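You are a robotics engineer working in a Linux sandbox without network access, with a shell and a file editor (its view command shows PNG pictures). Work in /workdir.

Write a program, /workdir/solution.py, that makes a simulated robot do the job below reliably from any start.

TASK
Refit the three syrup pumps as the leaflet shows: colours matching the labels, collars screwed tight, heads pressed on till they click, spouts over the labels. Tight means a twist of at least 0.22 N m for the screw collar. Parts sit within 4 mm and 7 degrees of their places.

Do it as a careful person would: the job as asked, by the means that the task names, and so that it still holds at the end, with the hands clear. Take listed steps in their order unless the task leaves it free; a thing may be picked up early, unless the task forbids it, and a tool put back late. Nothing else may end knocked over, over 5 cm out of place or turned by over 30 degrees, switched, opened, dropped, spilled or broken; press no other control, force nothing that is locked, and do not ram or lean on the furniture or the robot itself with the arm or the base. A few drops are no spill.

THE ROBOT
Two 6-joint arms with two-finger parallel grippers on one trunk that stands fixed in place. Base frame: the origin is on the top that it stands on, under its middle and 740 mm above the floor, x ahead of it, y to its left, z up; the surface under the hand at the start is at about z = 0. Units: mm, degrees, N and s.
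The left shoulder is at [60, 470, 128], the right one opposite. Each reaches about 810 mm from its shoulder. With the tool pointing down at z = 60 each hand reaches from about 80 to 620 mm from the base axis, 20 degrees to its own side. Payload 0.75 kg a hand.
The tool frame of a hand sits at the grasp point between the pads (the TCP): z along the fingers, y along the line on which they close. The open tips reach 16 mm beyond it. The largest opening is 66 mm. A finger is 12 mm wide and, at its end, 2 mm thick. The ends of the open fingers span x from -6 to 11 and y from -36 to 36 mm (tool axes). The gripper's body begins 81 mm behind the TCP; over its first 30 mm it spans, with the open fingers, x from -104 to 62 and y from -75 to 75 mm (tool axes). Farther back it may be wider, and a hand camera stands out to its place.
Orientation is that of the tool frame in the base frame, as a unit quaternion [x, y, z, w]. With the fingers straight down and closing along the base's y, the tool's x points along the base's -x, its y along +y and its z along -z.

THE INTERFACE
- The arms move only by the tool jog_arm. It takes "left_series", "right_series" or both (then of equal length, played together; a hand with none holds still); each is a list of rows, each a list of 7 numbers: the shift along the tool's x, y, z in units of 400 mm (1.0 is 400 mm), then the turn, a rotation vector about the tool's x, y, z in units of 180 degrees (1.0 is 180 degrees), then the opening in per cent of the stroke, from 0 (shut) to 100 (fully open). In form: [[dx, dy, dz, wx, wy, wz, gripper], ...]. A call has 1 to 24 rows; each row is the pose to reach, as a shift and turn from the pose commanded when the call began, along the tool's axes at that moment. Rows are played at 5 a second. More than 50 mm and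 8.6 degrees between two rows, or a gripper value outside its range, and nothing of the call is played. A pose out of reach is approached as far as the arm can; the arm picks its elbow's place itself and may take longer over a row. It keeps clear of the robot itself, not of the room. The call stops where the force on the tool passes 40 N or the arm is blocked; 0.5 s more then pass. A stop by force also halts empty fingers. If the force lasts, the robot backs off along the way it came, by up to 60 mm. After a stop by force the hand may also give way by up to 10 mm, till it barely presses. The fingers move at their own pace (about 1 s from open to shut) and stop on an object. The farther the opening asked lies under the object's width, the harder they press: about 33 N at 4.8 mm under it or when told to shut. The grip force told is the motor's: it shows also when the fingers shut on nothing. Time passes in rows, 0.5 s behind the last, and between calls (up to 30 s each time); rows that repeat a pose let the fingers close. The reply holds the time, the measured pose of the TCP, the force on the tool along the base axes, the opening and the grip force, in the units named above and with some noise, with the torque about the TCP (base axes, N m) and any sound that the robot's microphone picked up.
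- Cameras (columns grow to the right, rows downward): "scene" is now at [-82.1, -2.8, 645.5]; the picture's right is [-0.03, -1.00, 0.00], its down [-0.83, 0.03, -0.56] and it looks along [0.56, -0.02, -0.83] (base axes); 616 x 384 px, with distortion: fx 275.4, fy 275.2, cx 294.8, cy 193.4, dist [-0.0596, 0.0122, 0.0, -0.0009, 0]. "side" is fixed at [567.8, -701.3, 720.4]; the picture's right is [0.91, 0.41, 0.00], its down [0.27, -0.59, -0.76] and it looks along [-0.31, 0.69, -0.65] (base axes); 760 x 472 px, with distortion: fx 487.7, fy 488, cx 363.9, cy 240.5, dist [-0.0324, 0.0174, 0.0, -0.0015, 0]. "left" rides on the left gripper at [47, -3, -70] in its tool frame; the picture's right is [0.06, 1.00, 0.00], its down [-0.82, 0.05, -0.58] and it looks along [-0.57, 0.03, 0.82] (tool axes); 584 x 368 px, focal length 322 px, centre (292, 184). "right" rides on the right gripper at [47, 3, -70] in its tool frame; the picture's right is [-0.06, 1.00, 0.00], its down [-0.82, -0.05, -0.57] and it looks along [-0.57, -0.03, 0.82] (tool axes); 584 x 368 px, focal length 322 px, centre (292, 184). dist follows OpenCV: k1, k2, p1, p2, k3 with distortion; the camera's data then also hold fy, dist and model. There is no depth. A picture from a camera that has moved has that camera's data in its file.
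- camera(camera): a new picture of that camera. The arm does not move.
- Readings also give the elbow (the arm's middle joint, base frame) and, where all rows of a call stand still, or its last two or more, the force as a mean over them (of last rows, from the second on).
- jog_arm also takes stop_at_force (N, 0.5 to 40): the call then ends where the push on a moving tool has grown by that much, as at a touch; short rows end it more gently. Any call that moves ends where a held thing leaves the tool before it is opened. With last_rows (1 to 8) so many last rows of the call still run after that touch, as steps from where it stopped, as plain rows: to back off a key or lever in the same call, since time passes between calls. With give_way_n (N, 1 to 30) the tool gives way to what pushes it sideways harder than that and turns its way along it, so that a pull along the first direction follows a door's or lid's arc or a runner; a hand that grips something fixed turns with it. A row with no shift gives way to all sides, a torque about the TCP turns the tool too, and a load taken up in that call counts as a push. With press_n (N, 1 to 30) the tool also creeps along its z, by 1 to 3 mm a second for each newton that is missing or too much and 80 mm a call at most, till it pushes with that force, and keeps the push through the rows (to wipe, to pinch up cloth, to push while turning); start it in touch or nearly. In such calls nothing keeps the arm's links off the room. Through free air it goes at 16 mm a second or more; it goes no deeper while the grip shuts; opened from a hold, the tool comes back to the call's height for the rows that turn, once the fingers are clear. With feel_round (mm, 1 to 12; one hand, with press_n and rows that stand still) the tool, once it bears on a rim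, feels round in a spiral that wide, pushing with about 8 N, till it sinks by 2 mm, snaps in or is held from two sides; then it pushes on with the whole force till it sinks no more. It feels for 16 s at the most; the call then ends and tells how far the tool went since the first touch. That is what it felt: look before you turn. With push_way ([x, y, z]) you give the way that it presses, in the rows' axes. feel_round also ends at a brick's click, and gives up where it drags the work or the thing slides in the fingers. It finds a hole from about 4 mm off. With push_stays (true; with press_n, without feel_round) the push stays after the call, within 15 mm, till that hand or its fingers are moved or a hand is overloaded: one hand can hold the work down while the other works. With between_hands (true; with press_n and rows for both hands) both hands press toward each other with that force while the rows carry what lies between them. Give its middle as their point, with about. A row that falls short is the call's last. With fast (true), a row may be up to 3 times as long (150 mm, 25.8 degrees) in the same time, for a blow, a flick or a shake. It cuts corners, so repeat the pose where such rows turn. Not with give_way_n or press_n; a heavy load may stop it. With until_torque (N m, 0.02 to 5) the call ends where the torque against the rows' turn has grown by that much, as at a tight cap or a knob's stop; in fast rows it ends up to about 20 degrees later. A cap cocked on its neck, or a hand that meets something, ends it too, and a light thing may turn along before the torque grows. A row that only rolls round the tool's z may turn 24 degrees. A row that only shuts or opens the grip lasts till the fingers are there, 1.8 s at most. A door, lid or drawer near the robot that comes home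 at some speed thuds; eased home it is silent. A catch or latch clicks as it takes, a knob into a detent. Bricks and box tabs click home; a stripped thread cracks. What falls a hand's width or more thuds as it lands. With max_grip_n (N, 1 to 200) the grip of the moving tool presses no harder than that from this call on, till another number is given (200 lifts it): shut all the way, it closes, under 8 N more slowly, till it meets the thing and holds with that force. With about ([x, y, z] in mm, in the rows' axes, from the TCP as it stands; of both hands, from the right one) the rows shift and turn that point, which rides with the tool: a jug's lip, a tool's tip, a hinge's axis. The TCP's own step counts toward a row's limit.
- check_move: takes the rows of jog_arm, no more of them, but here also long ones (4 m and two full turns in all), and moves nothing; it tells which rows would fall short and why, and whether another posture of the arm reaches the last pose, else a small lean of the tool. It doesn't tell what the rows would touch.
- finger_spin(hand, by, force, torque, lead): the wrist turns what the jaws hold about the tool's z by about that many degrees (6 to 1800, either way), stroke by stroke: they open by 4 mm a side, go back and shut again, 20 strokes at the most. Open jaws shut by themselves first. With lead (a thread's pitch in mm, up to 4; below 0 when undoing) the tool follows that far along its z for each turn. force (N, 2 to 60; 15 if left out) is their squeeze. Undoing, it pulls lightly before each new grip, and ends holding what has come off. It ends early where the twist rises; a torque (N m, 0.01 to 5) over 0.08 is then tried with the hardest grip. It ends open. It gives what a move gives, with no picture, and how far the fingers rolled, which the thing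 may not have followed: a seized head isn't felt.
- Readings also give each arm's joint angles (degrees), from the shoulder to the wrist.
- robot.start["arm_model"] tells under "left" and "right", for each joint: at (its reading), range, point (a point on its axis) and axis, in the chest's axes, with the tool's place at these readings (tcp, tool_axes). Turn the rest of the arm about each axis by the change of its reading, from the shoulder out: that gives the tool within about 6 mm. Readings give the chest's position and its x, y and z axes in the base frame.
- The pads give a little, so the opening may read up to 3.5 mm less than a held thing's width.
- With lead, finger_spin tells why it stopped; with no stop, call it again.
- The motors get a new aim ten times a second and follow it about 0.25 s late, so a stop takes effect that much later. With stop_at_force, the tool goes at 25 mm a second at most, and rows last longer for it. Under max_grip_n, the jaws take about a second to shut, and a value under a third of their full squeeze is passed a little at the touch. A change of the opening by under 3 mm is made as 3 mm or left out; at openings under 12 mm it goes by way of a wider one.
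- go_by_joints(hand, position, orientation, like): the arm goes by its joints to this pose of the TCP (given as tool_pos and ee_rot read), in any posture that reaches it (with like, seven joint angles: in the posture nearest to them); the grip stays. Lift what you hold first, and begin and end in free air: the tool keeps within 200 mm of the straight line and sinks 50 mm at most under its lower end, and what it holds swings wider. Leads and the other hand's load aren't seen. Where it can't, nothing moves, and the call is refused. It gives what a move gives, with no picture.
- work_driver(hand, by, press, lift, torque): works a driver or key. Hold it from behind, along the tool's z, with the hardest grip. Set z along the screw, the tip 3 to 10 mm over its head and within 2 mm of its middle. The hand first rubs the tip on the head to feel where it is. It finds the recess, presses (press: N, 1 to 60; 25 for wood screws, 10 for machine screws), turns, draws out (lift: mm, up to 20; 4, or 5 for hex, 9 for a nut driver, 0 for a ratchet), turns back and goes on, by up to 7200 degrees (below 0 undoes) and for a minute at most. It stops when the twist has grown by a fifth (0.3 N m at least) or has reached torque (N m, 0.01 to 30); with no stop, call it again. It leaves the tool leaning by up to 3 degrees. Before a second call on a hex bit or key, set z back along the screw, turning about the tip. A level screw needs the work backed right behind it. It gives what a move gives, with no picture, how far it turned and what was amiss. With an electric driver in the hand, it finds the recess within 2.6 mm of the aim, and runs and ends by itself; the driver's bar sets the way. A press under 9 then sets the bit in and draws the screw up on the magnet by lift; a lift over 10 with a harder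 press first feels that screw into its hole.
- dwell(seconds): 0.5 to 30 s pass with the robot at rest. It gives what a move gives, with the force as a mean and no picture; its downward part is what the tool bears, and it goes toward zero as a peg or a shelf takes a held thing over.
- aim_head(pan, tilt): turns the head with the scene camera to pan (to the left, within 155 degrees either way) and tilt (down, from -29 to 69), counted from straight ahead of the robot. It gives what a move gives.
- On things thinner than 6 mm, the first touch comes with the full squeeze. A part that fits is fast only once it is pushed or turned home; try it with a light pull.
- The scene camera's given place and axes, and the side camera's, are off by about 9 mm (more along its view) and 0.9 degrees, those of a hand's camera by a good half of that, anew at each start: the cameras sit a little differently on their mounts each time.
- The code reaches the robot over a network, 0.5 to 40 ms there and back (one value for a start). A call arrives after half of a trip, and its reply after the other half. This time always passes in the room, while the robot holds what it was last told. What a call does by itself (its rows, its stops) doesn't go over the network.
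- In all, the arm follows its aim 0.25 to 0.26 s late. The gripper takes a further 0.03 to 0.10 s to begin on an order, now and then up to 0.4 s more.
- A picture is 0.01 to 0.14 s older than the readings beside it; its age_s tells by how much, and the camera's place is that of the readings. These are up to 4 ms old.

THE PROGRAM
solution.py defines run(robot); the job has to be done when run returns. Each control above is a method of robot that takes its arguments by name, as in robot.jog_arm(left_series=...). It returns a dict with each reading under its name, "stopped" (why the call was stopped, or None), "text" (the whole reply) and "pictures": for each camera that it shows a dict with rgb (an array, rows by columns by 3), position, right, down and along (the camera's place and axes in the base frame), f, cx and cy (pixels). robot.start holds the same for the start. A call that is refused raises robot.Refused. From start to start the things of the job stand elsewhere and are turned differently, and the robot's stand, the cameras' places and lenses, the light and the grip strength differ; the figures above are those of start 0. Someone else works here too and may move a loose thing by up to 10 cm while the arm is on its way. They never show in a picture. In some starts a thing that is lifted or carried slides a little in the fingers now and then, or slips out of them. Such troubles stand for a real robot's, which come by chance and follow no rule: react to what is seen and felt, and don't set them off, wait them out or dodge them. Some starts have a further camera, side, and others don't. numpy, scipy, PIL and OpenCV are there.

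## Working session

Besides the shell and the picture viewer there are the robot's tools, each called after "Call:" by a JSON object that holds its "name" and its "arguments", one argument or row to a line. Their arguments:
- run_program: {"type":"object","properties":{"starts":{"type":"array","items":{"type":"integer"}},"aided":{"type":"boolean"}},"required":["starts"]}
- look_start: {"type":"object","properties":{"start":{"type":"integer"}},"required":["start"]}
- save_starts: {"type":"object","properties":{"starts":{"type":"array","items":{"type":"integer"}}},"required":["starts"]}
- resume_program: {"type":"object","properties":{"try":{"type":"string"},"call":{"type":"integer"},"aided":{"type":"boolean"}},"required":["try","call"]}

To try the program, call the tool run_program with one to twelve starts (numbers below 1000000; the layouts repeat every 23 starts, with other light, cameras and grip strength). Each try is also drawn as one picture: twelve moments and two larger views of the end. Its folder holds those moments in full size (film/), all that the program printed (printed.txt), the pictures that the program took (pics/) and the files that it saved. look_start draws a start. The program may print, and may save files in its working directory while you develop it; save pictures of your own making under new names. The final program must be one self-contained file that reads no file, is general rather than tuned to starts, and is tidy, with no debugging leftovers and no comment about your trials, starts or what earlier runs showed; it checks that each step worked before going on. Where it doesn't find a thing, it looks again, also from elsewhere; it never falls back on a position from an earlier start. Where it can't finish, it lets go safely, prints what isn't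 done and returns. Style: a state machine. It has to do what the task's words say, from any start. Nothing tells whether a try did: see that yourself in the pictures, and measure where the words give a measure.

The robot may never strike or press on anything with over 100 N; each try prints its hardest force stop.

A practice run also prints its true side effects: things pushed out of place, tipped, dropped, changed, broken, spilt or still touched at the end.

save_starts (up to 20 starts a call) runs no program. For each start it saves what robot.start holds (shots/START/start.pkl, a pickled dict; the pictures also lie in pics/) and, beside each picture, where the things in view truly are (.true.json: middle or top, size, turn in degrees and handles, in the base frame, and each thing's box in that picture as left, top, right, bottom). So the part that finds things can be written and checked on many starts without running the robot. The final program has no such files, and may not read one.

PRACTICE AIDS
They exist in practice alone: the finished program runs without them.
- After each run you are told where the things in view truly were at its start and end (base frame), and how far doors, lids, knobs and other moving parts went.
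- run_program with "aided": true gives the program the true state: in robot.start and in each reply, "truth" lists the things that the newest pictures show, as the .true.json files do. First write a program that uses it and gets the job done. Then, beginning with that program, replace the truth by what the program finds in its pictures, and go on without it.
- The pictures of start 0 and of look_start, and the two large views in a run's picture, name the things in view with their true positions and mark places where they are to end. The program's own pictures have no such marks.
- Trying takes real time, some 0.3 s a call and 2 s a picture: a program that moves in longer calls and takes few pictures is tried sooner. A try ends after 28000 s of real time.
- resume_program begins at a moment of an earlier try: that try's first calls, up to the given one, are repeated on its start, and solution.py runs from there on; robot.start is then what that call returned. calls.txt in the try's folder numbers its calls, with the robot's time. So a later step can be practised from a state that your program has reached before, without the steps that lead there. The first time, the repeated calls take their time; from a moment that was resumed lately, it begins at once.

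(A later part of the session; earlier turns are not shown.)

```bash
cd /workdir; cat src/20_arm.py src/30_cell.py
```

```text
# ---------------------------------------------------------------- moving one arm

FRICTION = rad([0.20, 0.16, 0.48, 0.06, 0.16, 0.22])     # how far each joint trails its command
SHOULDER_FRICTION = rad([0, 0.0012, 0, 0, 0, 0])         # and how much farther for each mm of the wrist's reach
SAG = rad([0.0, 0.8, 0.6, 0.0, 0.0, 0.0])
COMPLIANCE = rad([0.22, 0.22, 0.22, 0.55, 0.55, 0.55]) / 1000     # per N mm
STROKE = 66.0
TUCKED = rad([0, -22, 88, 0, 112, 0])
SPREAD = 18.0                               # how much wider than a part the fingers open
AIM = unit(np.array([-0.39, 0.0, 0.92]))    # the hand camera's line of sight just past the fingertips


class Setback(Exception):
    """A step did not work out."""


class Arm:
    """One arm. Poses are true poses: the readings, corrected by what calibration has found."""

    def __init__(self, robot, side):
        self.robot, self.side = robot, side
        self.kin = Kinematics(robot.start, side)
        self.calibration = Calibration(self.kin)
        self.lead = np.zeros(6)
        self.opening = STROKE
        self.held, self.width, self.load = None, 0.0, np.zeros((0, 3))
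        self.shunned = []       # postures that have not worked out
        self.read(robot.start)
        self.lens = View(robot.start["pictures"][side])
        self.calibration.note_mount(self.joints, self.lens.pose)

    def read(self, reply):
        coarse = rad(np.array(reply[self.side + "_joint angles"])[JOINTS])
        jac = self.kin.jacobian(coarse)[:3]
        miss = np.array(reply[self.side + "_tool_pos"]) - self.kin.forward(coarse).at
        self.joints = coarse + np.linalg.solve(jac.T @ jac + np.eye(6) * 4e4, jac.T @ miss)
        self.gap = reply[self.side + "_finger_gap"]
        self.force = np.array(reply[self.side + "_wrist_force"])
        self.twist = -np.array(reply[self.side + "_torque"]) @ self.kin.forward(self.joints).axes[:, 2]
        self.stopped, self.text = reply.get("stopped"), reply.get("text", "")

    def pose(self):
        return self.calibration.tool(self.joints)

    def solve(self, tool):
        q = self.kin.inverse(self.calibration.base.inverse() * tool)
        if q is None or self.kin.margin(q - self.calibration.offsets) < rad(1.5):
            return None
        return q - self.calibration.offsets

    def body(self, q, gap, loaded=True):
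        """The balls of the hand with its load, of the forearm, and of the upper arm."""
        tcp, axes, (shoulder, _, elbow, wrist, _, _), joint_axes = self.kin.frames(q + self.calibration.offsets)
        load = Pose(tcp, axes)(self.load if loaded else self.load[:0])
        hand = np.vstack([hand_balls(Pose(tcp, axes), gap), np.c_[load, np.ones(len(load))]])
        crook = shoulder + rot_of(-joint_axes[1] * np.arctan2(UPPER_ARM[0], UPPER_ARM[2])) @ unit(elbow - shoulder) * 300
        parts = hand, balls(elbow, wrist, 32, 7), balls(shoulder, crook, (45, 32), 7)
        return [np.c_[self.calibration.base(part[:, :3]), part[:, 3]] for part in parts]

    def mounted(self, view, tool, gap):
        """The view as this hand's camera has it from a tool pose, with the fingers in its way."""
        view.tool, view.pose, view.clear = tool, tool * self.calibration.mount, np.ones_like(view.clear)
        hide_fingers(view, tool, gap)
        return view

    def look(self):
        view = View(self.robot.camera(camera=self.side)["pictures"][self.side])
        view.arm, view.reported = self, view.pose
        self.calibration.note_mount(self.joints, view.reported)
        return self.mounted(view, self.calibration.tool(self.calibration.joints_of(view.reported, self.joints)), self.gap)

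    def outlook(self):
        """What the camera can see past the fingers and their load, in the tool frame."""
        view = self.mounted(copy.copy(self.lens), Pose(), max(self.gap, self.opening))
        view.hide(self.load)
        return view

    def friction(self, q):
        return FRICTION + SHOULDER_FRICTION * norm((self.kin.frames(q)[2][3] - self.kin.shoulder)[:2])

    def jog(self, rows, **options):
        rows = [[*row, 100 * self.opening / STROKE] for row in np.array(rows, float).tolist()]
        self.read(self.robot.jog_arm(**{self.side + "_series": rows}, **options))

    def play(self, path, pressing=False, **options):
        """One call through a list of joint vectors, each joint led by its friction."""
        command = self.joints + self.lead - SAG
        into = self.kin.forward(command).inverse()
        rows, last, before = [], self.joints, self.joints
        lead = np.clip(self.lead, -self.friction(last), self.friction(last))
        for q in path:
            moving = abs(q - last) > rad(0.025)
            lead, last = np.where(moving, self.friction(q) * np.sign(q - last), lead), np.where(moving, q, last)
            for between in self.spaced(command, [q + lead - SAG], 48, 8.3):
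                step = into * self.kin.forward(between)
                rows.append([*(step.at / 400), *(vec_of(step.axes) / np.pi)])
            command = q + lead - SAG
        self.jog(rows, **options)
        behind, friction = command + SAG - self.joints, self.friction(self.joints)
        if self.stopped:
            self.lead = np.zeros(6)
        elif pressing:
            self.lead = behind
        else:
            sliding = (self.joints - before) * np.sign(lead) > rad(0.12)
            self.lead = np.where(sliding, lead, np.clip(behind, -friction, friction))

    def spaced(self, start, corners, length, turn=6.0):
        """The joint-space path through the corners, cut into steps of this length and turn at most."""
        path = []
        for a, b in zip([start] + corners[:-1], corners):
            moves = [self.kin.jacobian(a + (b - a) * s) @ (b - a) for s in np.linspace(0, 1, 2 + int(4 * norm(b - a)))]
            count = int(max(max(norm(move[:3]) / length, norm(move[3:]) / rad(turn)) for move in moves)) + 1
            path += [a + (b - a) * (k + 1) / count for k in range(count)]
        return path

    def follow(self, path):
        for k in range(0, len(path), 19):
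            self.play(path[k:k + 19] + path[k:k + 19][-1:])
            if "left the tool" in self.text:
                raise Setback(f"the {self.side} hand lost its load")
            if self.stopped or "out of reach" in self.text:
                self.shunned += [self.joints, path[-1]]
                raise Setback(f"the {self.side} arm didn't get there: {self.stopped or 'out of reach'}")

    def line(self, tool, step):
        """Joint vectors along the straight line to a tool pose."""
        start = self.pose()
        twist = start.twist_to(tool)
        count = int(max(norm(twist[:3]) / step, norm(twist[3:]) / rad(5))) + 1
        path = [self.solve(start.moved(twist * (k + 1) / count)) for k in range(count)]
        if any(q is None for q in path) or abs(np.diff([self.joints] + path, axis=0)).max() > rad(45):
            raise Setback(f"the {self.side} arm can't reach along a line")
        return path

    def glide(self, tool, step=10.0):
        self.follow(self.line(tool, step))

    def land(self, tool, point=PAD, tolerance=1.0):
        """Glide slowly, and again while a point of the tool is off its place."""
        for _ in range(3):
            self.glide(tool, 4)
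            if norm((tool(point) - self.pose()(point)) * [1, 1, 0.4]) < tolerance:
                return

    def probe(self, tool, force):
        """Glide until a touch with this force; tells whether there was one."""
        path = self.line(tool, 5)
        for k in range(0, len(path), 20):
            self.play(path[k:k + 20], stop_at_force=force)
            if self.stopped:
                return True
        return False

    def press(self, point, force):
        """Press straight down with a point of the tool, which is in touch; then ease off. Tells whether it clicked."""
        q = self.joints
        bend = COMPLIANCE * (self.kin.jacobian(q + self.calibration.offsets, point)[:3].T @ (-force * UP))
        self.play([q + bend * share for share in (0.2, 0.4, 0.6, 0.8, 1, 1, 1)], pressing=True)
        heard = self.text
        self.play([self.joints] * 2)
        return any(sound in heard + self.text for sound in ("snap", "click"))

    def roll(self, by, sink=0.0, step=8.0, **options):
        """Turn about the tool's z by some degrees, while sinking along it."""
        count = int(abs(by) / step) + 1
        shares = np.r_[np.arange(1, count + 1) / count, 1]
        self.jog(np.outer(shares, [0, 0, sink / 400, 0, 0, by / 180]), **options)
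        self.lead[5] = self.friction(self.joints)[5] * np.sign(by) * self.kin.signs[5]

    def rolled(self):
        return deg(self.joints[5] * self.kin.signs[5])

    def grip(self, opening):
        """Move the fingers alone."""
        self.opening, before = opening, self.joints
        self.jog(np.zeros((3, 6)))
        self.lead = self.lead + before - self.joints

    def close_on(self, width):
        """Shut the fingers; tells whether they have met something of this width."""
        self.width = width
        self.grip(0)
        return self.holds()

    def holds(self):
        return -4.5 < self.gap - self.width < 3.5 and self.gap > 2

    def hold(self, kind, pose):
        """Record the pose in the tool frame of the part that is held."""
        self.held, self.load = pose, pose(kind.shape.skin)

    def let_go(self):
        self.held, self.load = None, self.load[:0]
        if self.opening < self.gap + 5:
            self.grip(min(max(self.gap, self.width) + SPREAD, STROKE))


# ---------------------------------------------------------------- both arms about the station

def best_of(choices, cost):
    """The least cost and its choice; (inf, None) if there is no finite one."""
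    return min([(np.inf, None)] + [(cost(choice), choice) for choice in choices], key=first)


class Cell:
    """Both arms, the station and other obstacles, and ways between these."""

    def __init__(self, robot):
        self.robot = robot
        self.arms = [Arm(robot, side) for side in ("left", "right")]
        self.obstacles, self.leaflet = Obstacles(), Obstacles()
        self.obstacles.put("table", block(Pose(), 5000, -100, 0))
        self.obstacles.put("robot", post((0, 0), 52, 75), *[post(arm.kin.shoulder, 104, 22) for arm in self.arms])
        self.parked = {arm: np.vstack([MAST_BALLS, *arm.body(TUCKED, STROKE)]) for arm in self.arms}
        self.station = None
        self.fitted = {colour: [NECK] for colour in COLOURS}
        self.head_mount = Pose()
        self.random = np.random.default_rng(0)

    def other(self, arm):
        return self.arms[arm is self.arms[0]]

    def clearances(self, arm, q, gap, spared=(), loaded=True, others=None):
        """The arm's distances from the obstacles and the robot, and that from where a leaflet may stand."""
        hand, forearm, upper = arm.body(q, gap, loaded)
        moving = np.vstack([hand, forearm])
        everything = np.vstack([moving, upper])
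        own = np.vstack([upper, balls(arm.kin.shoulder * [1, 1, 0.2], arm.kin.shoulder * [1, 1, 0.7], 62, 3)])
        return (np.r_[self.obstacles.gaps(moving, spared), ball_gap(hand, own) - 44,
                      ball_gap(moving, self.parked[self.other(arm)] if others is None else others),
                      2 * (SIDE_WALLS - abs(everything[:, 1]) - everything[:, 3]).min()],
                self.leaflet.gaps(hand)[0] if self.station else np.inf)

    def unease(self, arm, tool, gap, spared=(), least=0.0, loaded=False):
        """How awkward a tool pose is; infinite if it is out of reach or collides."""
        q = arm.solve(tool)
        if q is None:
            return np.inf
        clearances, leaflet = self.clearances(arm, q, gap, spared, loaded)
        if clearances.min() < least:
            return np.inf
        return (np.sum(np.maximum(0, least + 20 - clearances) ** 2) / 100 + max(0, 10 - leaflet) / 15
                + max(0, 8 - deg(arm.kin.margin(q))) / 3 + (max(0, 46 - deg(q[2])) / 6) ** 2
                + (q[3] / rad(35)) ** 2 + (q[5] / rad(130)) ** 2
                + sum(4 * np.exp(-(norm(q - shunned) / rad(30)) ** 2) for shunned in arm.shunned))

    def travel(self, arm, goal, margin=15.0):
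        """Go to a posture through free air, by the first way that is clear."""
        other, gap = self.other(arm), max(arm.gap, arm.opening)
        others = np.vstack([MAST_BALLS, *other.body(other.joints, max(other.gap, other.opening))])

        def slack(q):
            clearances, leaflet = self.clearances(arm, q, gap, others=others)
            return np.r_[clearances, leaflet + margin]

        def tucked(q, share):
            return q + (TUCKED - q) * [0, 1, 1, 1, 1, 0] * share

        def free(vias):
            path = arm.spaced(arm.joints, vias + [goal], 12)
            for k in self.random.permutation(len(path)):
                near = [gaps - 1.5 + 0.15 * 12 * steps for gaps, steps in zip(ends, (k + 1, len(path) - 1 - k))]
                if (slack(path[k]) < np.minimum(np.minimum(*near), margin)).any():
                    return False
            return True

        ends = slack(arm.joints), slack(goal)
        ways = [[tucked(arm.joints + (goal - arm.joints) * at, share) for at in places] for share, places in (
            (0, ()), (0.15, (0.5,)), (0.15, (0, 1)), (0.3, (0.5,)), (0.3, (0, 1)), (0.6, (0, 1)), (1, (0, 1)))]
        for attempt in range(300):
            vias = ways[attempt] if attempt < len(ways) else [
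                tucked(q, self.random.random()) + self.random.normal(0, 0.2, 6) for q in (arm.joints, goal)]
            if all(arm.kin.margin(q) > rad(2) for q in vias) and free(vias):
                return arm.follow(arm.spaced(arm.joints, vias + [goal], 36))
        raise Setback(f"the {arm.side} arm has no free way")

    def park(self, arm):
        if abs(arm.joints - TUCKED).max() > rad(5):
            self.travel(arm, TUCKED)

    def go(self, arm, tool, alone=True):
        """Bring the tool to a pose; unless both are needed, with the other arm out of the way."""
        q = arm.solve(tool)
        if q is None:
            raise Setback(f"the {arm.side} arm can't reach")
        if alone:
            self.park(self.other(arm))
        self.travel(arm, q)

    def withdraw(self, arm):
        """Rise until the hand and its load are clear of everything."""
        for height in range(0, 140, 10):
            q = arm.solve(raised(arm.pose(), height))
            if q is not None and self.clearances(arm, q, arm.gap)[0].min() > 12:
                return arm.glide(raised(arm.pose(), height), 6) if height else None

    def viewpoint(self, arm, target, distance, axes):
        """The tool pose from which the camera has the target before it at this distance."""
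        return Pose(target - axes @ (AIM * distance + arm.calibration.mount.at), axes)

    def look_at(self, points, distance, beginning=35.0, unlike=(), tilts=(-15, 0, 20)):
        """A picture of these points, by the arm that sees them best and from another side than some other views.
        None if there is no such viewpoint. What is as near to the points as beginning doesn't count as hiding them."""
        def cost(choice):
            arm, tool = choice
            unease = self.unease(arm, tool, STROKE, least=12)
            if unease == np.inf:
                return unease
            eye = tool(arm.calibration.mount.at)
            shown = self.obstacles.in_sight(eye, points, beginning) & outlooks[arm].showing(tool.inverse()(points))
            alike = [ramp(unit(eye - target) @ unit(view.pose.at - target), 0.7, 1) for view in unlike]
            return (unease + 15 * (1 - shown.mean()) + 10 * sum(alike) + 0.5 * abs(arm.solve(tool) - arm.joints).max()
                    if shown.mean() > 0.3 else np.inf)

        target = points.mean(0)
        outlooks = {arm: arm.mounted(copy.copy(arm.lens), Pose(), STROKE) for arm in self.arms}
        _, choice = best_of([(arm, self.viewpoint(arm, target, distance, tool_down(rad(yaw), rad(tilt))))
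                             for arm in self.arms for yaw in range(0, 360, 20) for tilt in tilts], cost)
        if choice:
            arm, tool = choice
            arm.opening = STROKE
            try:
                self.go(arm, tool)
                return arm.look()
            except Setback as setback:
                print(f"look_at: {setback}")
                self.withdraw(arm)

    def scene_view(self):
        for arm in self.arms:
            self.park(arm)
        view = View(self.robot.camera(camera="scene")["pictures"]["scene"])
        view.pose = view.pose * self.head_mount
        for arm in self.arms:
            view.hide_balls(np.vstack(arm.body(arm.joints, STROKE)))
        return view

    def find_station(self):
        """Look for the station with the head camera, in other directions too if need be."""
        for pan in (None, 0, 45, -45):
            if pan is not None:
                self.robot.aim_head(pan=pan, tilt=55)
            view = self.scene_view()
            finds = [scan(view, station_shape, turned(Pose(place), 180, 5), grid(25, 5))
                     for place in peaks(view, "green", STATION_TOP, DISC_RADIUS, 3)]
            score, pose = max(finds, key=first, default=(0, None))
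            if score > 0.3:
                return self.set_station(Fit([view], station_shape, pose, freedom((10, 10, 0), (0, 0, 5)), (4, 3, 2)).pose)
        raise Setback("the station is nowhere to be seen")

    def past_pumps(self, view):
        """A copy of a view in which the robot and what stands on the station are hidden."""
        view = view.fork()
        mast = MAST_BALLS if view.arm else MAST_BALLS[:8]
        view.hide_balls(np.vstack([mast, [0, 0, 30, 55]] + [np.r_[arm.kin.shoulder[:2], 40, 75] for arm in self.arms]))
        for arm in self.arms:
            if arm is not view.arm:
                view.hide_balls(np.vstack(arm.body(arm.joints, arm.gap)))
        for colour, kinds in self.fitted.items():
            for kind in kinds:
                skin = self.seat(colour, kind.seat)(kind.shape.skin)
                view.hide(skin[skin[:, 2] >= STATION_TOP - 2])
        return view

    def hide_station(self, view):
        view.hide(self.station(np.array(list(itertools.product(*zip(-STATION_HALF - 2, STATION_HALF + 2), (0, STATION_TOP))))))

    def track_station(self, view):
        """Correct the station's place from a hand's view; tells whether it is still about there."""
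        view = self.past_pumps(view)
        _, pose = scan(view, station_shape, [Pose(self.station.at * [1, 1, 0], self.station.axes)], grid(9, 1.5))
        fit = Fit([view], station_shape, pose, freedom((3, 3, 1), (0, 0, 1)), (5, 3, 2, 2))
        note("station", fit.count, fit.quality, self.station.twist_to(fit.pose) * [1, 1, 1, 0, 0, 57.3])
        if fit.count > 30 and fit.quality > 0.3:
            self.set_station(fit.pose)
            return True
        return False

    def set_station(self, pose):
        self.station = pose
        self.obstacles.put("station", block(pose, STATION_HALF, -100, STATION_TOP))
        self.leaflet.put("leaflet", block(pose * Pose([215, -50, 130], rot_y(rad(-60))), (160, 280), -999, 0))
        for colour, kinds in self.fitted.items():
            self.obstacles.put(colour, *[one for kind in kinds for one in blocks_of(kind, self.seat(colour, kind.seat))])

    def seat(self, colour, height):
        """A part's pose on a pump, with its foot at this height and its x over the label."""
        return self.station * Pose(NECKS[colour] + height * UP, rot_z(np.pi))

    def calibration_postures(self, arm, count):
        """Postures that see the station, as unlike each other as may be; the first one sees it from afar."""
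        heading = bearing(self.station.at - arm.kin.shoulder)
        choices = []
        for _ in range(600):
            y, yaw, tilt, lean, roll, distance = self.random.uniform([-70, -60, -5, -10, -45, 170], [70, 60, 35, 10, 45, 290])
            axes = tool_down(heading + rad(yaw), rad(tilt)) @ rot_of([rad(lean), 0, 0]) @ rot_z(rad(roll))
            tool = self.viewpoint(arm, self.station([0, y, NECK_TOP]), distance, axes)
            q = arm.solve(tool)
            if q is not None and arm.kin.margin(q) > rad(4):
                clearances, leaflet = self.clearances(arm, q, STROKE)
                if clearances.min() > 45 and leaflet > 0:
                    choices.append((q, distance - abs(y)))
        if len(choices) < count:
            raise Setback(f"the {arm.side} arm can't look at the station")
        postures = np.array([q for q, _ in choices])
        chosen = [int(np.argmax([overview for _, overview in choices]))]
        while len(chosen) < count:
            apart = norm((postures[:, None] - postures[chosen]) / postures.std(0), axis=2).min(1)
            chosen.append(int(np.argmax(apart)))
        order = chosen[:1]
        while len(order) < count:
            order.append(min(set(chosen) - set(order), key=lambda k: abs(postures[k] - postures[order[-1]]).max()))
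        return postures[order]

    def calibrate(self, arm):
        """Learn how far the arm and its camera are from their readings, from many views of the station."""
        calibration, pictures = arm.calibration, []
        self.park(self.other(arm))
        for q in self.calibration_postures(arm, 14):
            self.travel(arm, q, 40)
            view = arm.look()
            view.clear[:] = 1
            pictures.append(view.rgb)
            fit = Fit([view], bare_station_shape, coarse_station(view, self.station, 90), freedom(30, 8), (12, 8, 5, 3, 2, 2))
            if fit.count > 120 and fit.quality > 0.4:
                calibration.sightings.append((view.reported, arm.joints, *calibration.sighting(view, fit)))
                calibration.solve(self.station)
        if len(calibration.sightings) < 8:
            raise Setback(f"the {arm.side} camera doesn't see the station well enough")
        view.develop(np.quantile(pictures, 0.7, axis=0))
        view.pose = calibration.mount
        fit = Fit([view], finger_shape(arm.gap), Pose(), freedom(3, 1))
        if fit.quality > 0.6:
            calibration.fingers = calibration.sighting(view, fit)
        rest = calibration.solve(self.station)
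        note("calibrated", arm.side, len(calibration.sightings), fit.quality, rest, deg(calibration.offsets))

    def anchor(self):
        """Put the station where the two calibrated arms say that it stands, and set the head camera right by it."""
        seen = [arm.calibration.base(arm.kin.shoulder) for arm in self.arms]
        true = [arm.kin.shoulder for arm in self.arms]
        turn = rot_z(wrap(bearing(true[0] - true[1]) - bearing(seen[0] - seen[1])))
        self.set_station(Pose((np.mean(true, 0) - turn @ np.mean(seen, 0)) * [1, 1, 0], turn) * self.station)
        for arm in self.arms:
            arm.calibration.solve(self.station)
        view = self.scene_view()
        fit = Fit([view], bare_station_shape, coarse_station(view, self.station, 20), freedom(10, 1), (5, 3, 2, 2))
        if fit.quality > 0.3:
            self.head_mount = self.head_mount * view.pose.inverse() * self.station * fit.pose.inverse() * view.pose
        note("anchored", self.station.at, deg(bearing(self.station.axes[:, 0])), fit.quality)
```

```bash
cd /workdir; cat src/34_stock.py src/40_plan.py
```

```text
# ---------------------------------------------------------------- finding the parts

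LOOSE_KINDS = (COLLAR, *HEADS.values())
NEAR = 430.0        # from farther off, a camera doesn't make out a small part
TILE = 80.0


class Thing:
    """A part that has been seen: standing in a holder, standing loose, or astray in any pose."""

    def __init__(self, kind, pose, holder=None, astray=False):
        self.kind, self.pose, self.holder, self.astray = kind, pose, holder, astray
        self.shape = kind.stored if holder else kind.shape
        self.lift = kind.lift if holder else 35.0
        self.least_fit = 0.15 if astray and kind is SPRING else 0.35

    def middle(self):
        return self.pose(self.shape.middle)

    def alike(self):
        """The poses that it may be taken to have: either end of a spring will do for its top."""
        over = self.pose * Pose(2 * self.shape.middle, rot_y(np.pi))
        return [self.pose, over] if self.kind is SPRING and self.astray else [self.pose]

    def fit(self, views, guess, reaches=(4, 3, 2)):
        spread = (freedom((2, 2, 1.2), 4, pivot=guess.axes @ self.shape.middle) if self.astray
                  else freedom((2.5, 2.5, 0.2 if self.kind is SPRING else 1.0), (0, 0, 4.5)))
        return Fit(views, self.shape, guess, spread, reaches)

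    def sighted(self, view, ways=np.eye(3)[:2]):
        """Look for it from near by, shifted along two ways: its pose, or None if it isn't about where it was."""
        guesses = turned(self.pose, 30, 7.5) if self.shape.spout and not self.astray else [self.pose]
        shifts = grid(9 if self.astray else 15, 1.5, ways)
        if self.holder:
            score, pose = scan(view, self.shape, guesses, shifts)
        else:
            score, pose = scan([view], self.kind, guesses, shifts, likeness, 0.015 * self.astray * norm(shifts, axis=1))
        if self.shape.spout and not self.astray:
            pose = spout_seen(view, self.kind, pose) or pose
        fit = self.fit([view], pose)
        note("sighted", score, fit.quality, self.pose.twist_to(fit.pose) * [1, 1, 1, 57.3, 57.3, 57.3])
        return fit.pose if score > 0.3 and fit.quality > self.least_fit else None


def likeness(views, kind, pose, shifts, slack=1.2):
    """For each shift: how like a part the views are, by its edges and by its tone."""
    shape, slack = (COILS, max(slack, 1.0)) if kind is SPRING else (kind.shape, slack)
    scores = [by_grain(view, shape, pose, shifts, slack) for view in views]
    return np.mean(scores + [by_tone(view, kind.shape, pose, shifts, 1.6) for view in views if kind.shape.tone], 0)


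def tipped(pose, pivot, angle):
    """A pose, and those that are turned from it by an angle each way round a point of its own."""
    turns = np.vstack([np.zeros(3), np.eye(3), -np.eye(3)]) * angle
    return [(pose * Pose(pivot)).moved(np.r_[0, 0, 0, turn]) * Pose(-pivot) for turn in turns]


def fitted_astray(views, kind, guess):
    """A part that is fitted to the views in all directions, and its likeness."""
    thing = Thing(kind, guess, astray=True)
    thing.pose = thing.fit(views, guess).pose
    return likeness(views, kind, thing.pose, NO_SHIFT, 0.3)[0], thing


def located(views, kind, place):
    """The likeliest pose of a part that has come to rest about a place, perhaps leaning: a likeness, and the thing."""
    finds, fineness = [], min(1, 70 / kind.shape.height)
    shifts = np.vstack([grid(25 if kind.shape.spout else 15, 2.5) + height * UP for height in (0, 6.5, 13)])
    for rest in kind.rests:
        _, pose = scan(views, kind, [Pose(place) * pose for pose in rest], shifts, likeness)
        for step in (12, 8, 5, 3):
            guesses = tipped(pose, kind.shape.middle, rad(step) * fineness)
            _, pose = scan(views, kind, guesses, grid(2, 1, np.eye(3)) * step / 8, likeness)
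        finds.append(fitted_astray(views, kind, pose))
    note("located", kind.name, [(round(score, 2), int(deg(np.arccos(thing.pose.axes[2, 2])))) for score, thing in finds])
    return max(finds, key=first)


def head_on_plunger(view, kind, seat):
    """The pose of a head on its plunger, whether it is on straight or not; None if the view doesn't show it."""
    body = kind.shape.spoutless()
    shifts = grid(3, 1) + np.arange(-3, 12, 1.0)[:, None, None] * UP
    guesses = tipped(seat, -10 * UP, rad(10))
    tolls = np.array([[0.05 * (k > 0)] for k in range(len(guesses))]) + 0.01 * norm(shifts, axis=2).ravel()
    score, pose = scan(view, body, guesses, shifts.reshape(-1, 3), by_grain, tolls)
    pose = spout_seen(view, kind, pose, 0.45) if score > 0.4 else None
    note("head", score)
    return pose and Fit([view], kind.shape, pose, freedom(1, 3), (3, 2, 2)).pose


def in_hand(view, kind, grip, pose):
    """Look for a held part, which may have slid along its axis or tipped between the pads: a score, and its pose."""
    view = view.fork()
    view.clear[:] = 1
    gripped = pose * grip.frame
    side, up = view.tool.axes[:, 1], gripped.axes[:, 2]
    across = unit(np.cross(side, up))
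    axes = np.array([across, np.cross(up, across), up])
    pivot, tilts = Pose(gripped.at), np.arange(-15, 15.1, 1.5)
    guesses = [pivot * Pose(axes=rot_of(side * rad(tilt))) * pivot.inverse() * pose for tilt in tilts]
    sideways, slide = ((0,), 7) if kind is SPRING else ((-0.5, 0, 0.5), 14)
    shifts = np.array(list(itertools.product(np.arange(-3, 3.1, 0.5), sideways, np.arange(-slide, slide + 0.1, 0.7))))
    tolls = 0.015 * shifts[:, 0] ** 2 + 0.008 * np.hypot(2, tilts[:, None]) + 0.02 * np.log1p(shifts[:, 2] ** 2)
    score, found = scan(view, kind.shape, guesses, shifts @ axes, by_coils if kind is SPRING else by_grain, tolls)
    spread = freedom((0.5, 0.3, 1), (0.5, 1.5, 3), axes.T, gripped.at - pose.at)
    return score, found if kind is SPRING else Fit([view], kind.shape, found, spread, (3, 2, 2)).pose


class Stock:
    """The holders and parts that have been seen; each is an obstacle, too."""

    def __init__(self, cell):
        self.cell = cell
        self.holders = {}
        self.certain = set()    # the holders whose places are beyond doubt
        self.things = []
        self.mirages = []       # places where a part seemed to be, and wasn't
        self.fallen = {}        # for each kind that has been lost, where

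    def of(self, kind):
        return [thing for thing in self.things if thing.kind is kind]

    def next_of(self, kind):
        """The things that may be taken next. The stand's middle barrel comes last: an end one would tip the light stand."""
        things = self.of(kind)
        return [thing for thing in things
                if thing.holder is not STAND or norm((thing.pose.at - self.holders[STAND].at)[:2]) > 30] or things

    def add(self, thing):
        for old in [old for old in self.things if old is thing or norm(old.middle() - thing.middle()) < 15]:
            self.drop(old)
        if thing.astray:
            lowest = min(thing.pose(thing.shape.skin), key=lambda point: point[2])
            thing.pose = raised(thing.pose, np.clip(-self.cell.obstacles.distances(lowest[None]).min(), 0, 5))
        self.things.append(thing)
        self.cell.obstacles.put(thing, *blocks_of(thing.kind, thing.pose))

    def drop(self, thing):
        if thing in self.things:
            self.things.remove(thing)
            self.cell.obstacles.put(thing)

    def doubts(self, place):
        return sum(norm((place - mirage)[:2]) < 25 for mirage in self.mirages)

    def elsewhere(self, holder, pose):
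        """Whether a pose is another than the holder's recorded one."""
        old = self.holders.get(holder)
        return not old or norm(old.at - pose.at) > 10 or abs(old.axes[:, 0] @ pose.axes[:, 1]) > 0.1

    def put_holder(self, holder, pose):
        """Record where a holder stands; if that is a new place, what it holds has to be looked at again."""
        if self.elsewhere(holder, pose):
            self.empty(holder)
        self.holders[holder] = pose
        low, high = holder.shape.low, holder.shape.high
        self.cell.obstacles.put(holder, *[block(pose * Pose((a + b) / 2), (b - a)[:2] / 2, -100, (b - a)[2] / 2)
                                          for a, b in zip(low, high)])

    def empty(self, holder):
        self.certain.discard(holder)
        for thing in [thing for thing in self.things if thing.holder is holder]:
            self.drop(thing)

    def track_holder(self, view, holder, span=8):
        """Correct a holder's place from a hand's view; tells what share of its edges is still about there."""
        pose, shifts = self.holders[holder], grid(span, span / 4)
        _, pose = scan(view, holder.shape, turned(pose, span / 2, span / 4), shifts, tolls=0.005 * norm(shifts, axis=1))
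        fit = Fit([view], holder.shape, pose, freedom((3, 3, 0.5), (0, 0, 2)), (5, 3, 2))
        note("holder", holder.name, fit.count, fit.quality, fit.pose.at - self.holders[holder].at)
        if fit.quality > 0.6 and fit.count > 20:
            self.put_holder(holder, Pose(fit.pose.at * [1, 1, 0], fit.pose.axes))
        return fit.quality

    def take_in(self, view):
        """Record the holders and the standing parts that a view shows."""
        view = self.cell.past_pumps(view)
        self.cell.hide_station(view)
        self.take_in_holders(view)
        for holder, pose in self.holders.items():
            if norm(pose.at - view.pose.at) < NEAR:
                self.take_in_slots(view, holder, pose)
        for thing in self.things:
            if thing.holder:
                hide_thing(view, thing)
        for kind in LOOSE_KINDS:
            if kind not in self.fallen:
                self.take_in_loose(view, kind)

    def take_in_holders(self, view):
        finds = {holder: [scan(view, holder.shape, turned(Pose(place), 90, 6), grid(45, 5))
                          for place in peaks(view, "blue", holder.top * 0.6, 60, 3)] + [(0.0, None)]
                 for holder in (STAND, BOARD)}
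        pairs = [pair for pair in itertools.product(*finds.values())
                 if not (pair[0][1] and pair[1][1]) or norm(pair[0][1].at - pair[1][1].at) > 95]
        for holder, (score, pose) in zip(finds, max(pairs, key=lambda pair: sum(max(find[0], 0.4) for find in pair))):
            if score > 0.4:
                fit = Fit([view], holder.shape, pose, freedom((5, 5, 1), (0, 0, 4)), (6, 4, 3, 2))
                note("see", holder.name, score, fit.quality, fit.pose.at, deg(bearing(fit.pose.axes[:, 0])))
                likely = (holder not in self.certain and norm(fit.pose.at - self.holders.get(holder, fit.pose).at) < 130
                          or not self.elsewhere(holder, fit.pose))
                if score * fit.quality > 0.58:
                    self.put_holder(holder, fit.pose)
                    self.certain.add(holder)
                elif likely and fit.quality > 0.4:
                    self.put_holder(holder, fit.pose)

    def take_in_slots(self, view, holder, pose):
        finds = []
        for place, kind in holder.slots:
            thing = Thing(kind, Pose(pose.at * [1, 1, 0], pose.axes) * Pose(place), holder)
            score, thing.pose = scan(view, thing.shape, [thing.pose], grid(4, 1))
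            if score - 0.2 * self.doubts(thing.middle()) > 0.4:
                finds.append((score, place[1], thing))
        note("slots", [(thing.kind.name, round(float(score), 2)) for score, _, thing in finds])
        springless_rows = {row for _, row, thing in finds if thing.kind is not SPRING}
        for _, row, thing in sorted(finds, key=first):
            if thing.kind is not SPRING or row not in springless_rows:
                self.add(thing)

    def take_in_loose(self, view, kind):
        finds = []
        places = peaks(view, kind.shape.tone, kind.shape.height / 2, kind.shape.radii.max(), 24)
        for place in places[self.cell.obstacles.distances(places + 3 * UP, ("table", *self.things)).min(0) > 5][:10]:
            thing = Thing(kind, Pose(place))
            guesses = turned(thing.pose, 180, 15) if kind.shape.spout else [thing.pose]
            score, pose = scan(view, kind.shape, guesses, grid(12, max(1.5, norm(place - view.pose.at) / 300)))
            if score > 0.45 and not self.doubts(pose.at):
                pose = kind.shape.spout and spout_seen(view, kind, pose) or pose
                fit = thing.fit([view], pose)
                note("see", kind.name, score, fit.quality, fit.pose.at, deg(bearing(fit.pose.axes[:, 0])))
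                if fit.quality > 0.35 and (kind is COLLAR or not view.arm or spout_seen(view, kind, fit.pose)):
                    finds.append((score, Thing(kind, fit.pose)))
        for _, thing in sorted(finds, key=first)[-3 if kind is COLLAR else -1:]:
            for old in self.of(kind) if kind is not COLLAR else ():
                self.drop(old)
            self.add(thing)

    def past_things(self, view):
        """A copy of a view in which all that is known is hidden, except for the station and the holders."""
        view = self.cell.past_pumps(view)
        for thing in self.things:
            hide_thing(view, thing)
        return view

    def ground(self, places):
        """The height of the surface at these places on which a part may lie: the table, or the top of something."""
        return STATION_TOP * (self.cell.obstacles.distances(places * [1, 1, 0] + (STATION_TOP - 6) * UP).min(0) < 0)

    def hints(self, view, kind):
        """The places at which a view seems to show a part of a kind in whatever pose, the likeliest first."""
        view, finds = self.past_things(view), []
        toned = cv2.dilate(view.tone(kind.shape.tone) * view.clear, DISC, iterations=3) if kind.shape.tone else view.clear
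        for level in (STATION_TOP, 0.0):
            for tile in table_places(TILE) + level * UP:
                shifts = grid(TILE / 2, 2.5)
                points = tile + shifts + 10 * UP
                shifts = shifts[view.showing(points) & (sample(toned, view.project(points)[:, None])[:, 0] > 0.5)
                                & (norm(points - view.pose.at, axis=1) < NEAR)]
                shifts = shifts[self.ground(tile + shifts) == level] if len(shifts) else shifts
                if len(shifts) > 7:
                    guesses = [Pose(tile) * pose for rest in kind.rests for pose in rest]
                    score, pose = scan([view], kind, guesses, shifts, likeness)
                    if score > 0.2:
                        score, thing = fitted_astray([view], kind, pose)
                        finds.append((score - 0.15 * self.doubts(thing.middle()), thing.middle() * [1, 1, 0] + level * UP))
            self.cell.hide_station(view)
        note("hints", kind.name, [(round(score, 2), place.round()) for score, place in sorted(finds, key=first)[:-4:-1]])
        return [place for score, place in sorted(finds, key=first, reverse=True) if score > kind.least - 0.06]

    def inspect(self, kind, place):
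        """Look closely at a place from several sides; tells whether a part of this kind is there, and records it."""
        views, score, thing = [], 0.0, None
        while len(views) < 3:
            view = self.cell.look_at(place + grid(10, 10) + 12 * UP, 150, 15, views)
            if not view:
                break
            views.append(self.past_things(view))
            score, thing = located(views, kind, place)
            place = np.r_[thing.middle()[:2], place[2]]
            if score < kind.least - 0.1:
                break
        note("inspected", place, score)
        if score > kind.least:
            self.add(thing)
        else:
            self.mirages.append(place)
        return score > kind.least

    def views(self, kind, around):
        """Ever more views in which a kind of part may be found: from the head, of its holder, and of the whole table."""
        cell, views = self.cell, []
        yield cell.scene_view()
        for distance, (holder, pose) in itertools.product((230, 280), list(self.holders.items())):
            if kind in holder.kinds:
                view = cell.look_at(pose(np.array([(x, y, holder.top + 10) for (x, y, _), _ in holder.slots])), distance, 35, views)
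                if view:
                    views.append(view)
                    yield view
        unseen = table_places(30)
        unseen = unseen[np.argsort(norm(unseen - around * [1, 1, 0], axis=1))]
        unseen[:, 2] = self.ground(unseen) + 16
        unseen = unseen[cell.obstacles.distances(unseen).min(0) > 0]
        while len(unseen):
            view = cell.look_at(unseen[norm(unseen - unseen[0], axis=1) < 50], 260, 10)
            seen = np.zeros(len(unseen), bool)
            if view:
                yield view
                seen = cell.obstacles.in_sight(view.pose.at, unseen, 10) & (norm(unseen - view.pose.at, axis=1) < NEAR - 50)
                for shift in grid(15, 30):
                    seen &= view.showing(unseen + shift)
            unseen = unseen[1:][~seen[1:]]


def hide_thing(view, thing):
    view.hide(thing.pose(1.15 * (thing.shape.skin - thing.shape.middle) + thing.shape.middle))


def table_places(step):
    return np.array([[x, y, 0.0] for x in np.arange(-60, 580, step) for y in np.arange(-560, 561, step)])


# ---------------------------------------------------------------- choosing a grasp

APPROACH = 45.0     # how far behind a grasp the hand stops to look
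HOVER = 14.0        # how far over its entry a part is brought through free air
TURNS = rad(np.arange(-180, 180, 10))
SPOUT_TURNS = [turn for turn in TURNS if abs(np.sin(turn)) < 0.66]
MEETINGS = [Pose([x, 0, z], rot_y(rad(lean))) for x, z in ((240, 320), (200, 400), (280, 400), (190, 470))
            for lean in (-45, -20, 0)]


class Berth:
    """Where a part is let go, how far above that it first meets something, and the obstacles that it may touch there."""

    def __init__(self, pose, lead_in, spared=(), astray=False):
        self.pose, self.lead_in, self.spared, self.astray = pose, lead_in, spared, astray


class Grasp:
    """An arm, one of a part's grips, the fingers' opening before it, and the tool's pose in the part's frame."""

    def __init__(self, arm, grip, turn, pitch, spread=SPREAD):
        self.arm, self.grip, self.opening = arm, grip, grip.width + spread
        axes = grip.frame.axes @ tool_down(turn, pitch)
        self.tool = Pose(grip.frame.at - axes @ PAD, axes)


def summed(costs):
    """The sum of costs that are worked out one by one, up to the first infinite one."""
    total = 0.0
    for cost in costs:
        total += cost
        if total == np.inf:
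            break
    return total


def cheapest(priced, extra, patience=60):
    """Of (cost, choice) pairs, the one that is best with an extra cost; patience limits the feasible ones tried."""
    best = (np.inf, None)
    for cost, choice in sorted(priced, key=first):
        if cost >= best[0] or not patience:
            break
        cost += extra(choice)
        patience -= cost < np.inf
        best = min(best, (cost, choice), key=first)
    return best


def pick_cost(cell, grasp, thing):
    tool = thing.pose * grasp.tool
    spared = (thing,) if grasp.grip is thing.kind.grip else ()
    return summed(cell.unease(grasp.arm, pose, grasp.opening, allowed, -1.0 * thing.astray) for pose, allowed in (
        (tool, spared), (backed(tool, 15), spared), (backed(tool, APPROACH), (thing,)), (raised(tool, thing.lift), (thing,))))


def place_cost(cell, grasp, berth, tool):
    return summed(cell.unease(grasp.arm, pose, grasp.opening, berth.spared)
                  for pose in (raised(tool, berth.lead_in + HOVER + 5), tool, backed(tool, APPROACH)))


def placings(cell, kind, berth):
    """The grasps in which a part can be put into a berth, as (cost, grasp)."""
    priced = []
    for arm, pitch in itertools.product(cell.arms, rad(np.arange(0, 45, 5))):
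        grasps = [Grasp(arm, kind.grip, turn, pitch) for turn in (SPOUT_TURNS if kind.shape.spout else TURNS)]
        costs = np.array([place_cost(cell, grasp, berth, berth.pose * grasp.tool) for grasp in grasps])
        costs = (costs if kind.shape.spout else np.full_like(costs, costs.min())) + (pitch / rad(18)) ** 2
        priced += [(cost, grasp) for cost, grasp in zip(costs, grasps) if cost < np.inf]
    return priced


def plan_move(cell, thing, placings):
    """The easiest grasp in which a thing can be both picked up and placed: its cost, and the grasp."""
    return cheapest(placings, lambda grasp: pick_cost(cell, grasp, thing), 120)


def free_spots(cell, around, spared=()):
    """Places on the table with room for a part and the fingers round it, the handiest first."""
    places = np.array([[x, y, 20.0] for x in range(80, 420, 30) for y in range(-420, 421, 30)])
    room = np.minimum(cell.obstacles.distances(places, ("table", *spared)).min(0), cell.leaflet.distances(places)[0] + 18)
    remote = abs(places[:, 1] - around[1] / 2) + 0.3 * abs(places[:, 0] - 200) + 3 * np.maximum(0, 75 - room)
    return (places * [1, 1, 0])[[k for k in np.argsort(remote) if room[k] > 50]]


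def open_spot(cell, grasp, thing):
    """The easiest berth on the table for a thing, as it lies now and in this grasp: the cost, and the berth."""
    lying = Pose(axes=thing.pose.axes)
    lying.at = -lying(thing.shape.middle) * [1, 1, 0] - lying(thing.shape.skin)[:, 2].min() * UP
    spots = [Berth(Pose(place, rot_z(turn)) * lying, 0, (thing,), astray=True)
             for place in free_spots(cell, thing.pose.at, (thing,))[:18:3] for turn in TURNS[::3]]
    return best_of(spots, lambda spot: place_cost(cell, grasp, spot, spot.pose * grasp.tool))


def plan_relay(cell, thing, berth, final):
    """A way to a berth in two moves, by a free spot on the table: the cost, the first grasp, and the spot."""
    plans = [(np.inf, None, None)]
    if thing.pose.axes[2, 2] > 0.9 and thing.kind is not BARREL:
        for place in free_spots(cell, (berth.pose.at + thing.pose.at) / 2, (thing,))[:12:2]:
            spot = Berth(Pose(place, berth.pose.axes), 0, (thing,))
            onward, _ = plan_move(cell, Thing(thing.kind, spot.pose), final)
            if onward < min(plans, key=first)[0]:
                cost, grasp = plan_move(cell, thing, placings(cell, thing.kind, spot))
                plans.append((cost + onward + 8, grasp, spot))
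    return min(plans, key=first)


def hands_gap(giving, taking):
    """The least distance between the hands while one closes in on a part and the other then leaves it."""
    return min(ball_gap(hand_balls(holding.tool, holding.grip.width), hand_balls(backed(moving.tool, back), moving.opening))
               for holding, moving in ((giving, taking), (taking, giving)) for back in (0, 15, 35))


def plan_meeting(cell, giving, final):
    """How a part that is held in one grasp gets into the other hand: the cost, that hand's grasp, and the part's pose."""
    def crowding(taking):
        gap = hands_gap(giving, taking)
        angle = np.arccos(np.clip(giving.tool.axes[:, 2] @ taking.tool.axes[:, 2], -1, 1))
        return max(0, 12 - gap) ** 2 / 10 + ((angle - rad(95)) / rad(25)) ** 2 if gap > 2 else np.inf

    def poses(taking):
        """The part at each meeting place, with both tools leaning alike toward each other."""
        ways = giving.tool.axes[:, 2], taking.tool.axes[:, 2]
        across, up = unit(ways[1] - ways[0]) * np.sign(giving.arm.kin.shoulder[1]), -unit(ways[0] + ways[1])
        axes = np.array([np.cross(across, up), across, up])
        return [meeting * Pose(-axes @ taking.grip.frame.at, axes) for meeting in MEETINGS]

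    priced = [(cost + crowding(taking), taking) for cost, taking in final if taking.arm is not giving.arm]
    cost, choice = cheapest(
        [(cost, (taking, pose)) for cost, taking in sorted(priced, key=first)[:8] if cost < np.inf for pose in poses(taking)],
        lambda choice: summed(cell.unease(grasp.arm, backed(choice[1] * grasp.tool, back), grasp.opening, least=12) / 2
                              for back in (0, APPROACH) for grasp in (giving, choice[0])))
    return cost, *(choice or (None, None))


def pickups(cell, thing, grips):
    """The grasps in which a thing that is astray can be picked up, as (cost, grasp)."""
    grasps = [Grasp(arm, grip, turn, pitch, 10.0) for arm in cell.arms for grip in grips
              for turn in TURNS for pitch in rad(np.arange(-180, 180, 15)) if thing.astray]
    return [(pick_cost(cell, grasp, thing), grasp) for grasp in grasps if (thing.pose * grasp.tool).axes[2, 2] < -0.62]


def plan_direct(cell, thing, berth, final):
    return *plan_move(cell, thing, final), None


def plan_handover(cell, thing, berth, final):
    """A way to a berth through both hands, beginning with one of the thing's other grips."""
    cost, grasp = cheapest(pickups(cell, thing, thing.kind.other_grips), lambda grasp: plan_meeting(cell, grasp, final)[0], 12)
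    return cost + 12, grasp, None


def plan_clearing(cell, thing, berth, final):
    """A way to lay a thing down in the open, from where there is little room round it."""
    plans = [(np.inf, None, None)]
    for cost, grasp in sorted(pickups(cell, thing, [thing.kind.grip, *thing.kind.other_grips]), key=first)[:5]:
        onward, spot = open_spot(cell, grasp, thing)
        plans.append((cost + onward + 40, grasp, spot))
    return min(plans, key=first)


def plan(cell, things, berth):
    """Which thing to bring to a berth and how: the cost, the grasp, a spot to set it down on first, and the thing."""
    final, plans = placings(cell, things[0].kind, berth), [(np.inf, None, None, things[0], things[0].pose)]
    for good_enough, way in ((0, plan_direct), (30, plan_relay), (30, plan_handover), (50, plan_clearing)):
        if min(plans, key=first)[0] > good_enough:
            for thing in things:
                for thing.pose in thing.alike():
                    plans.append((*way(cell, thing, berth, final), thing, thing.pose))
    cost, grasp, spot, thing, thing.pose = min(plans, key=first)
    return cost, grasp, spot, thing
```

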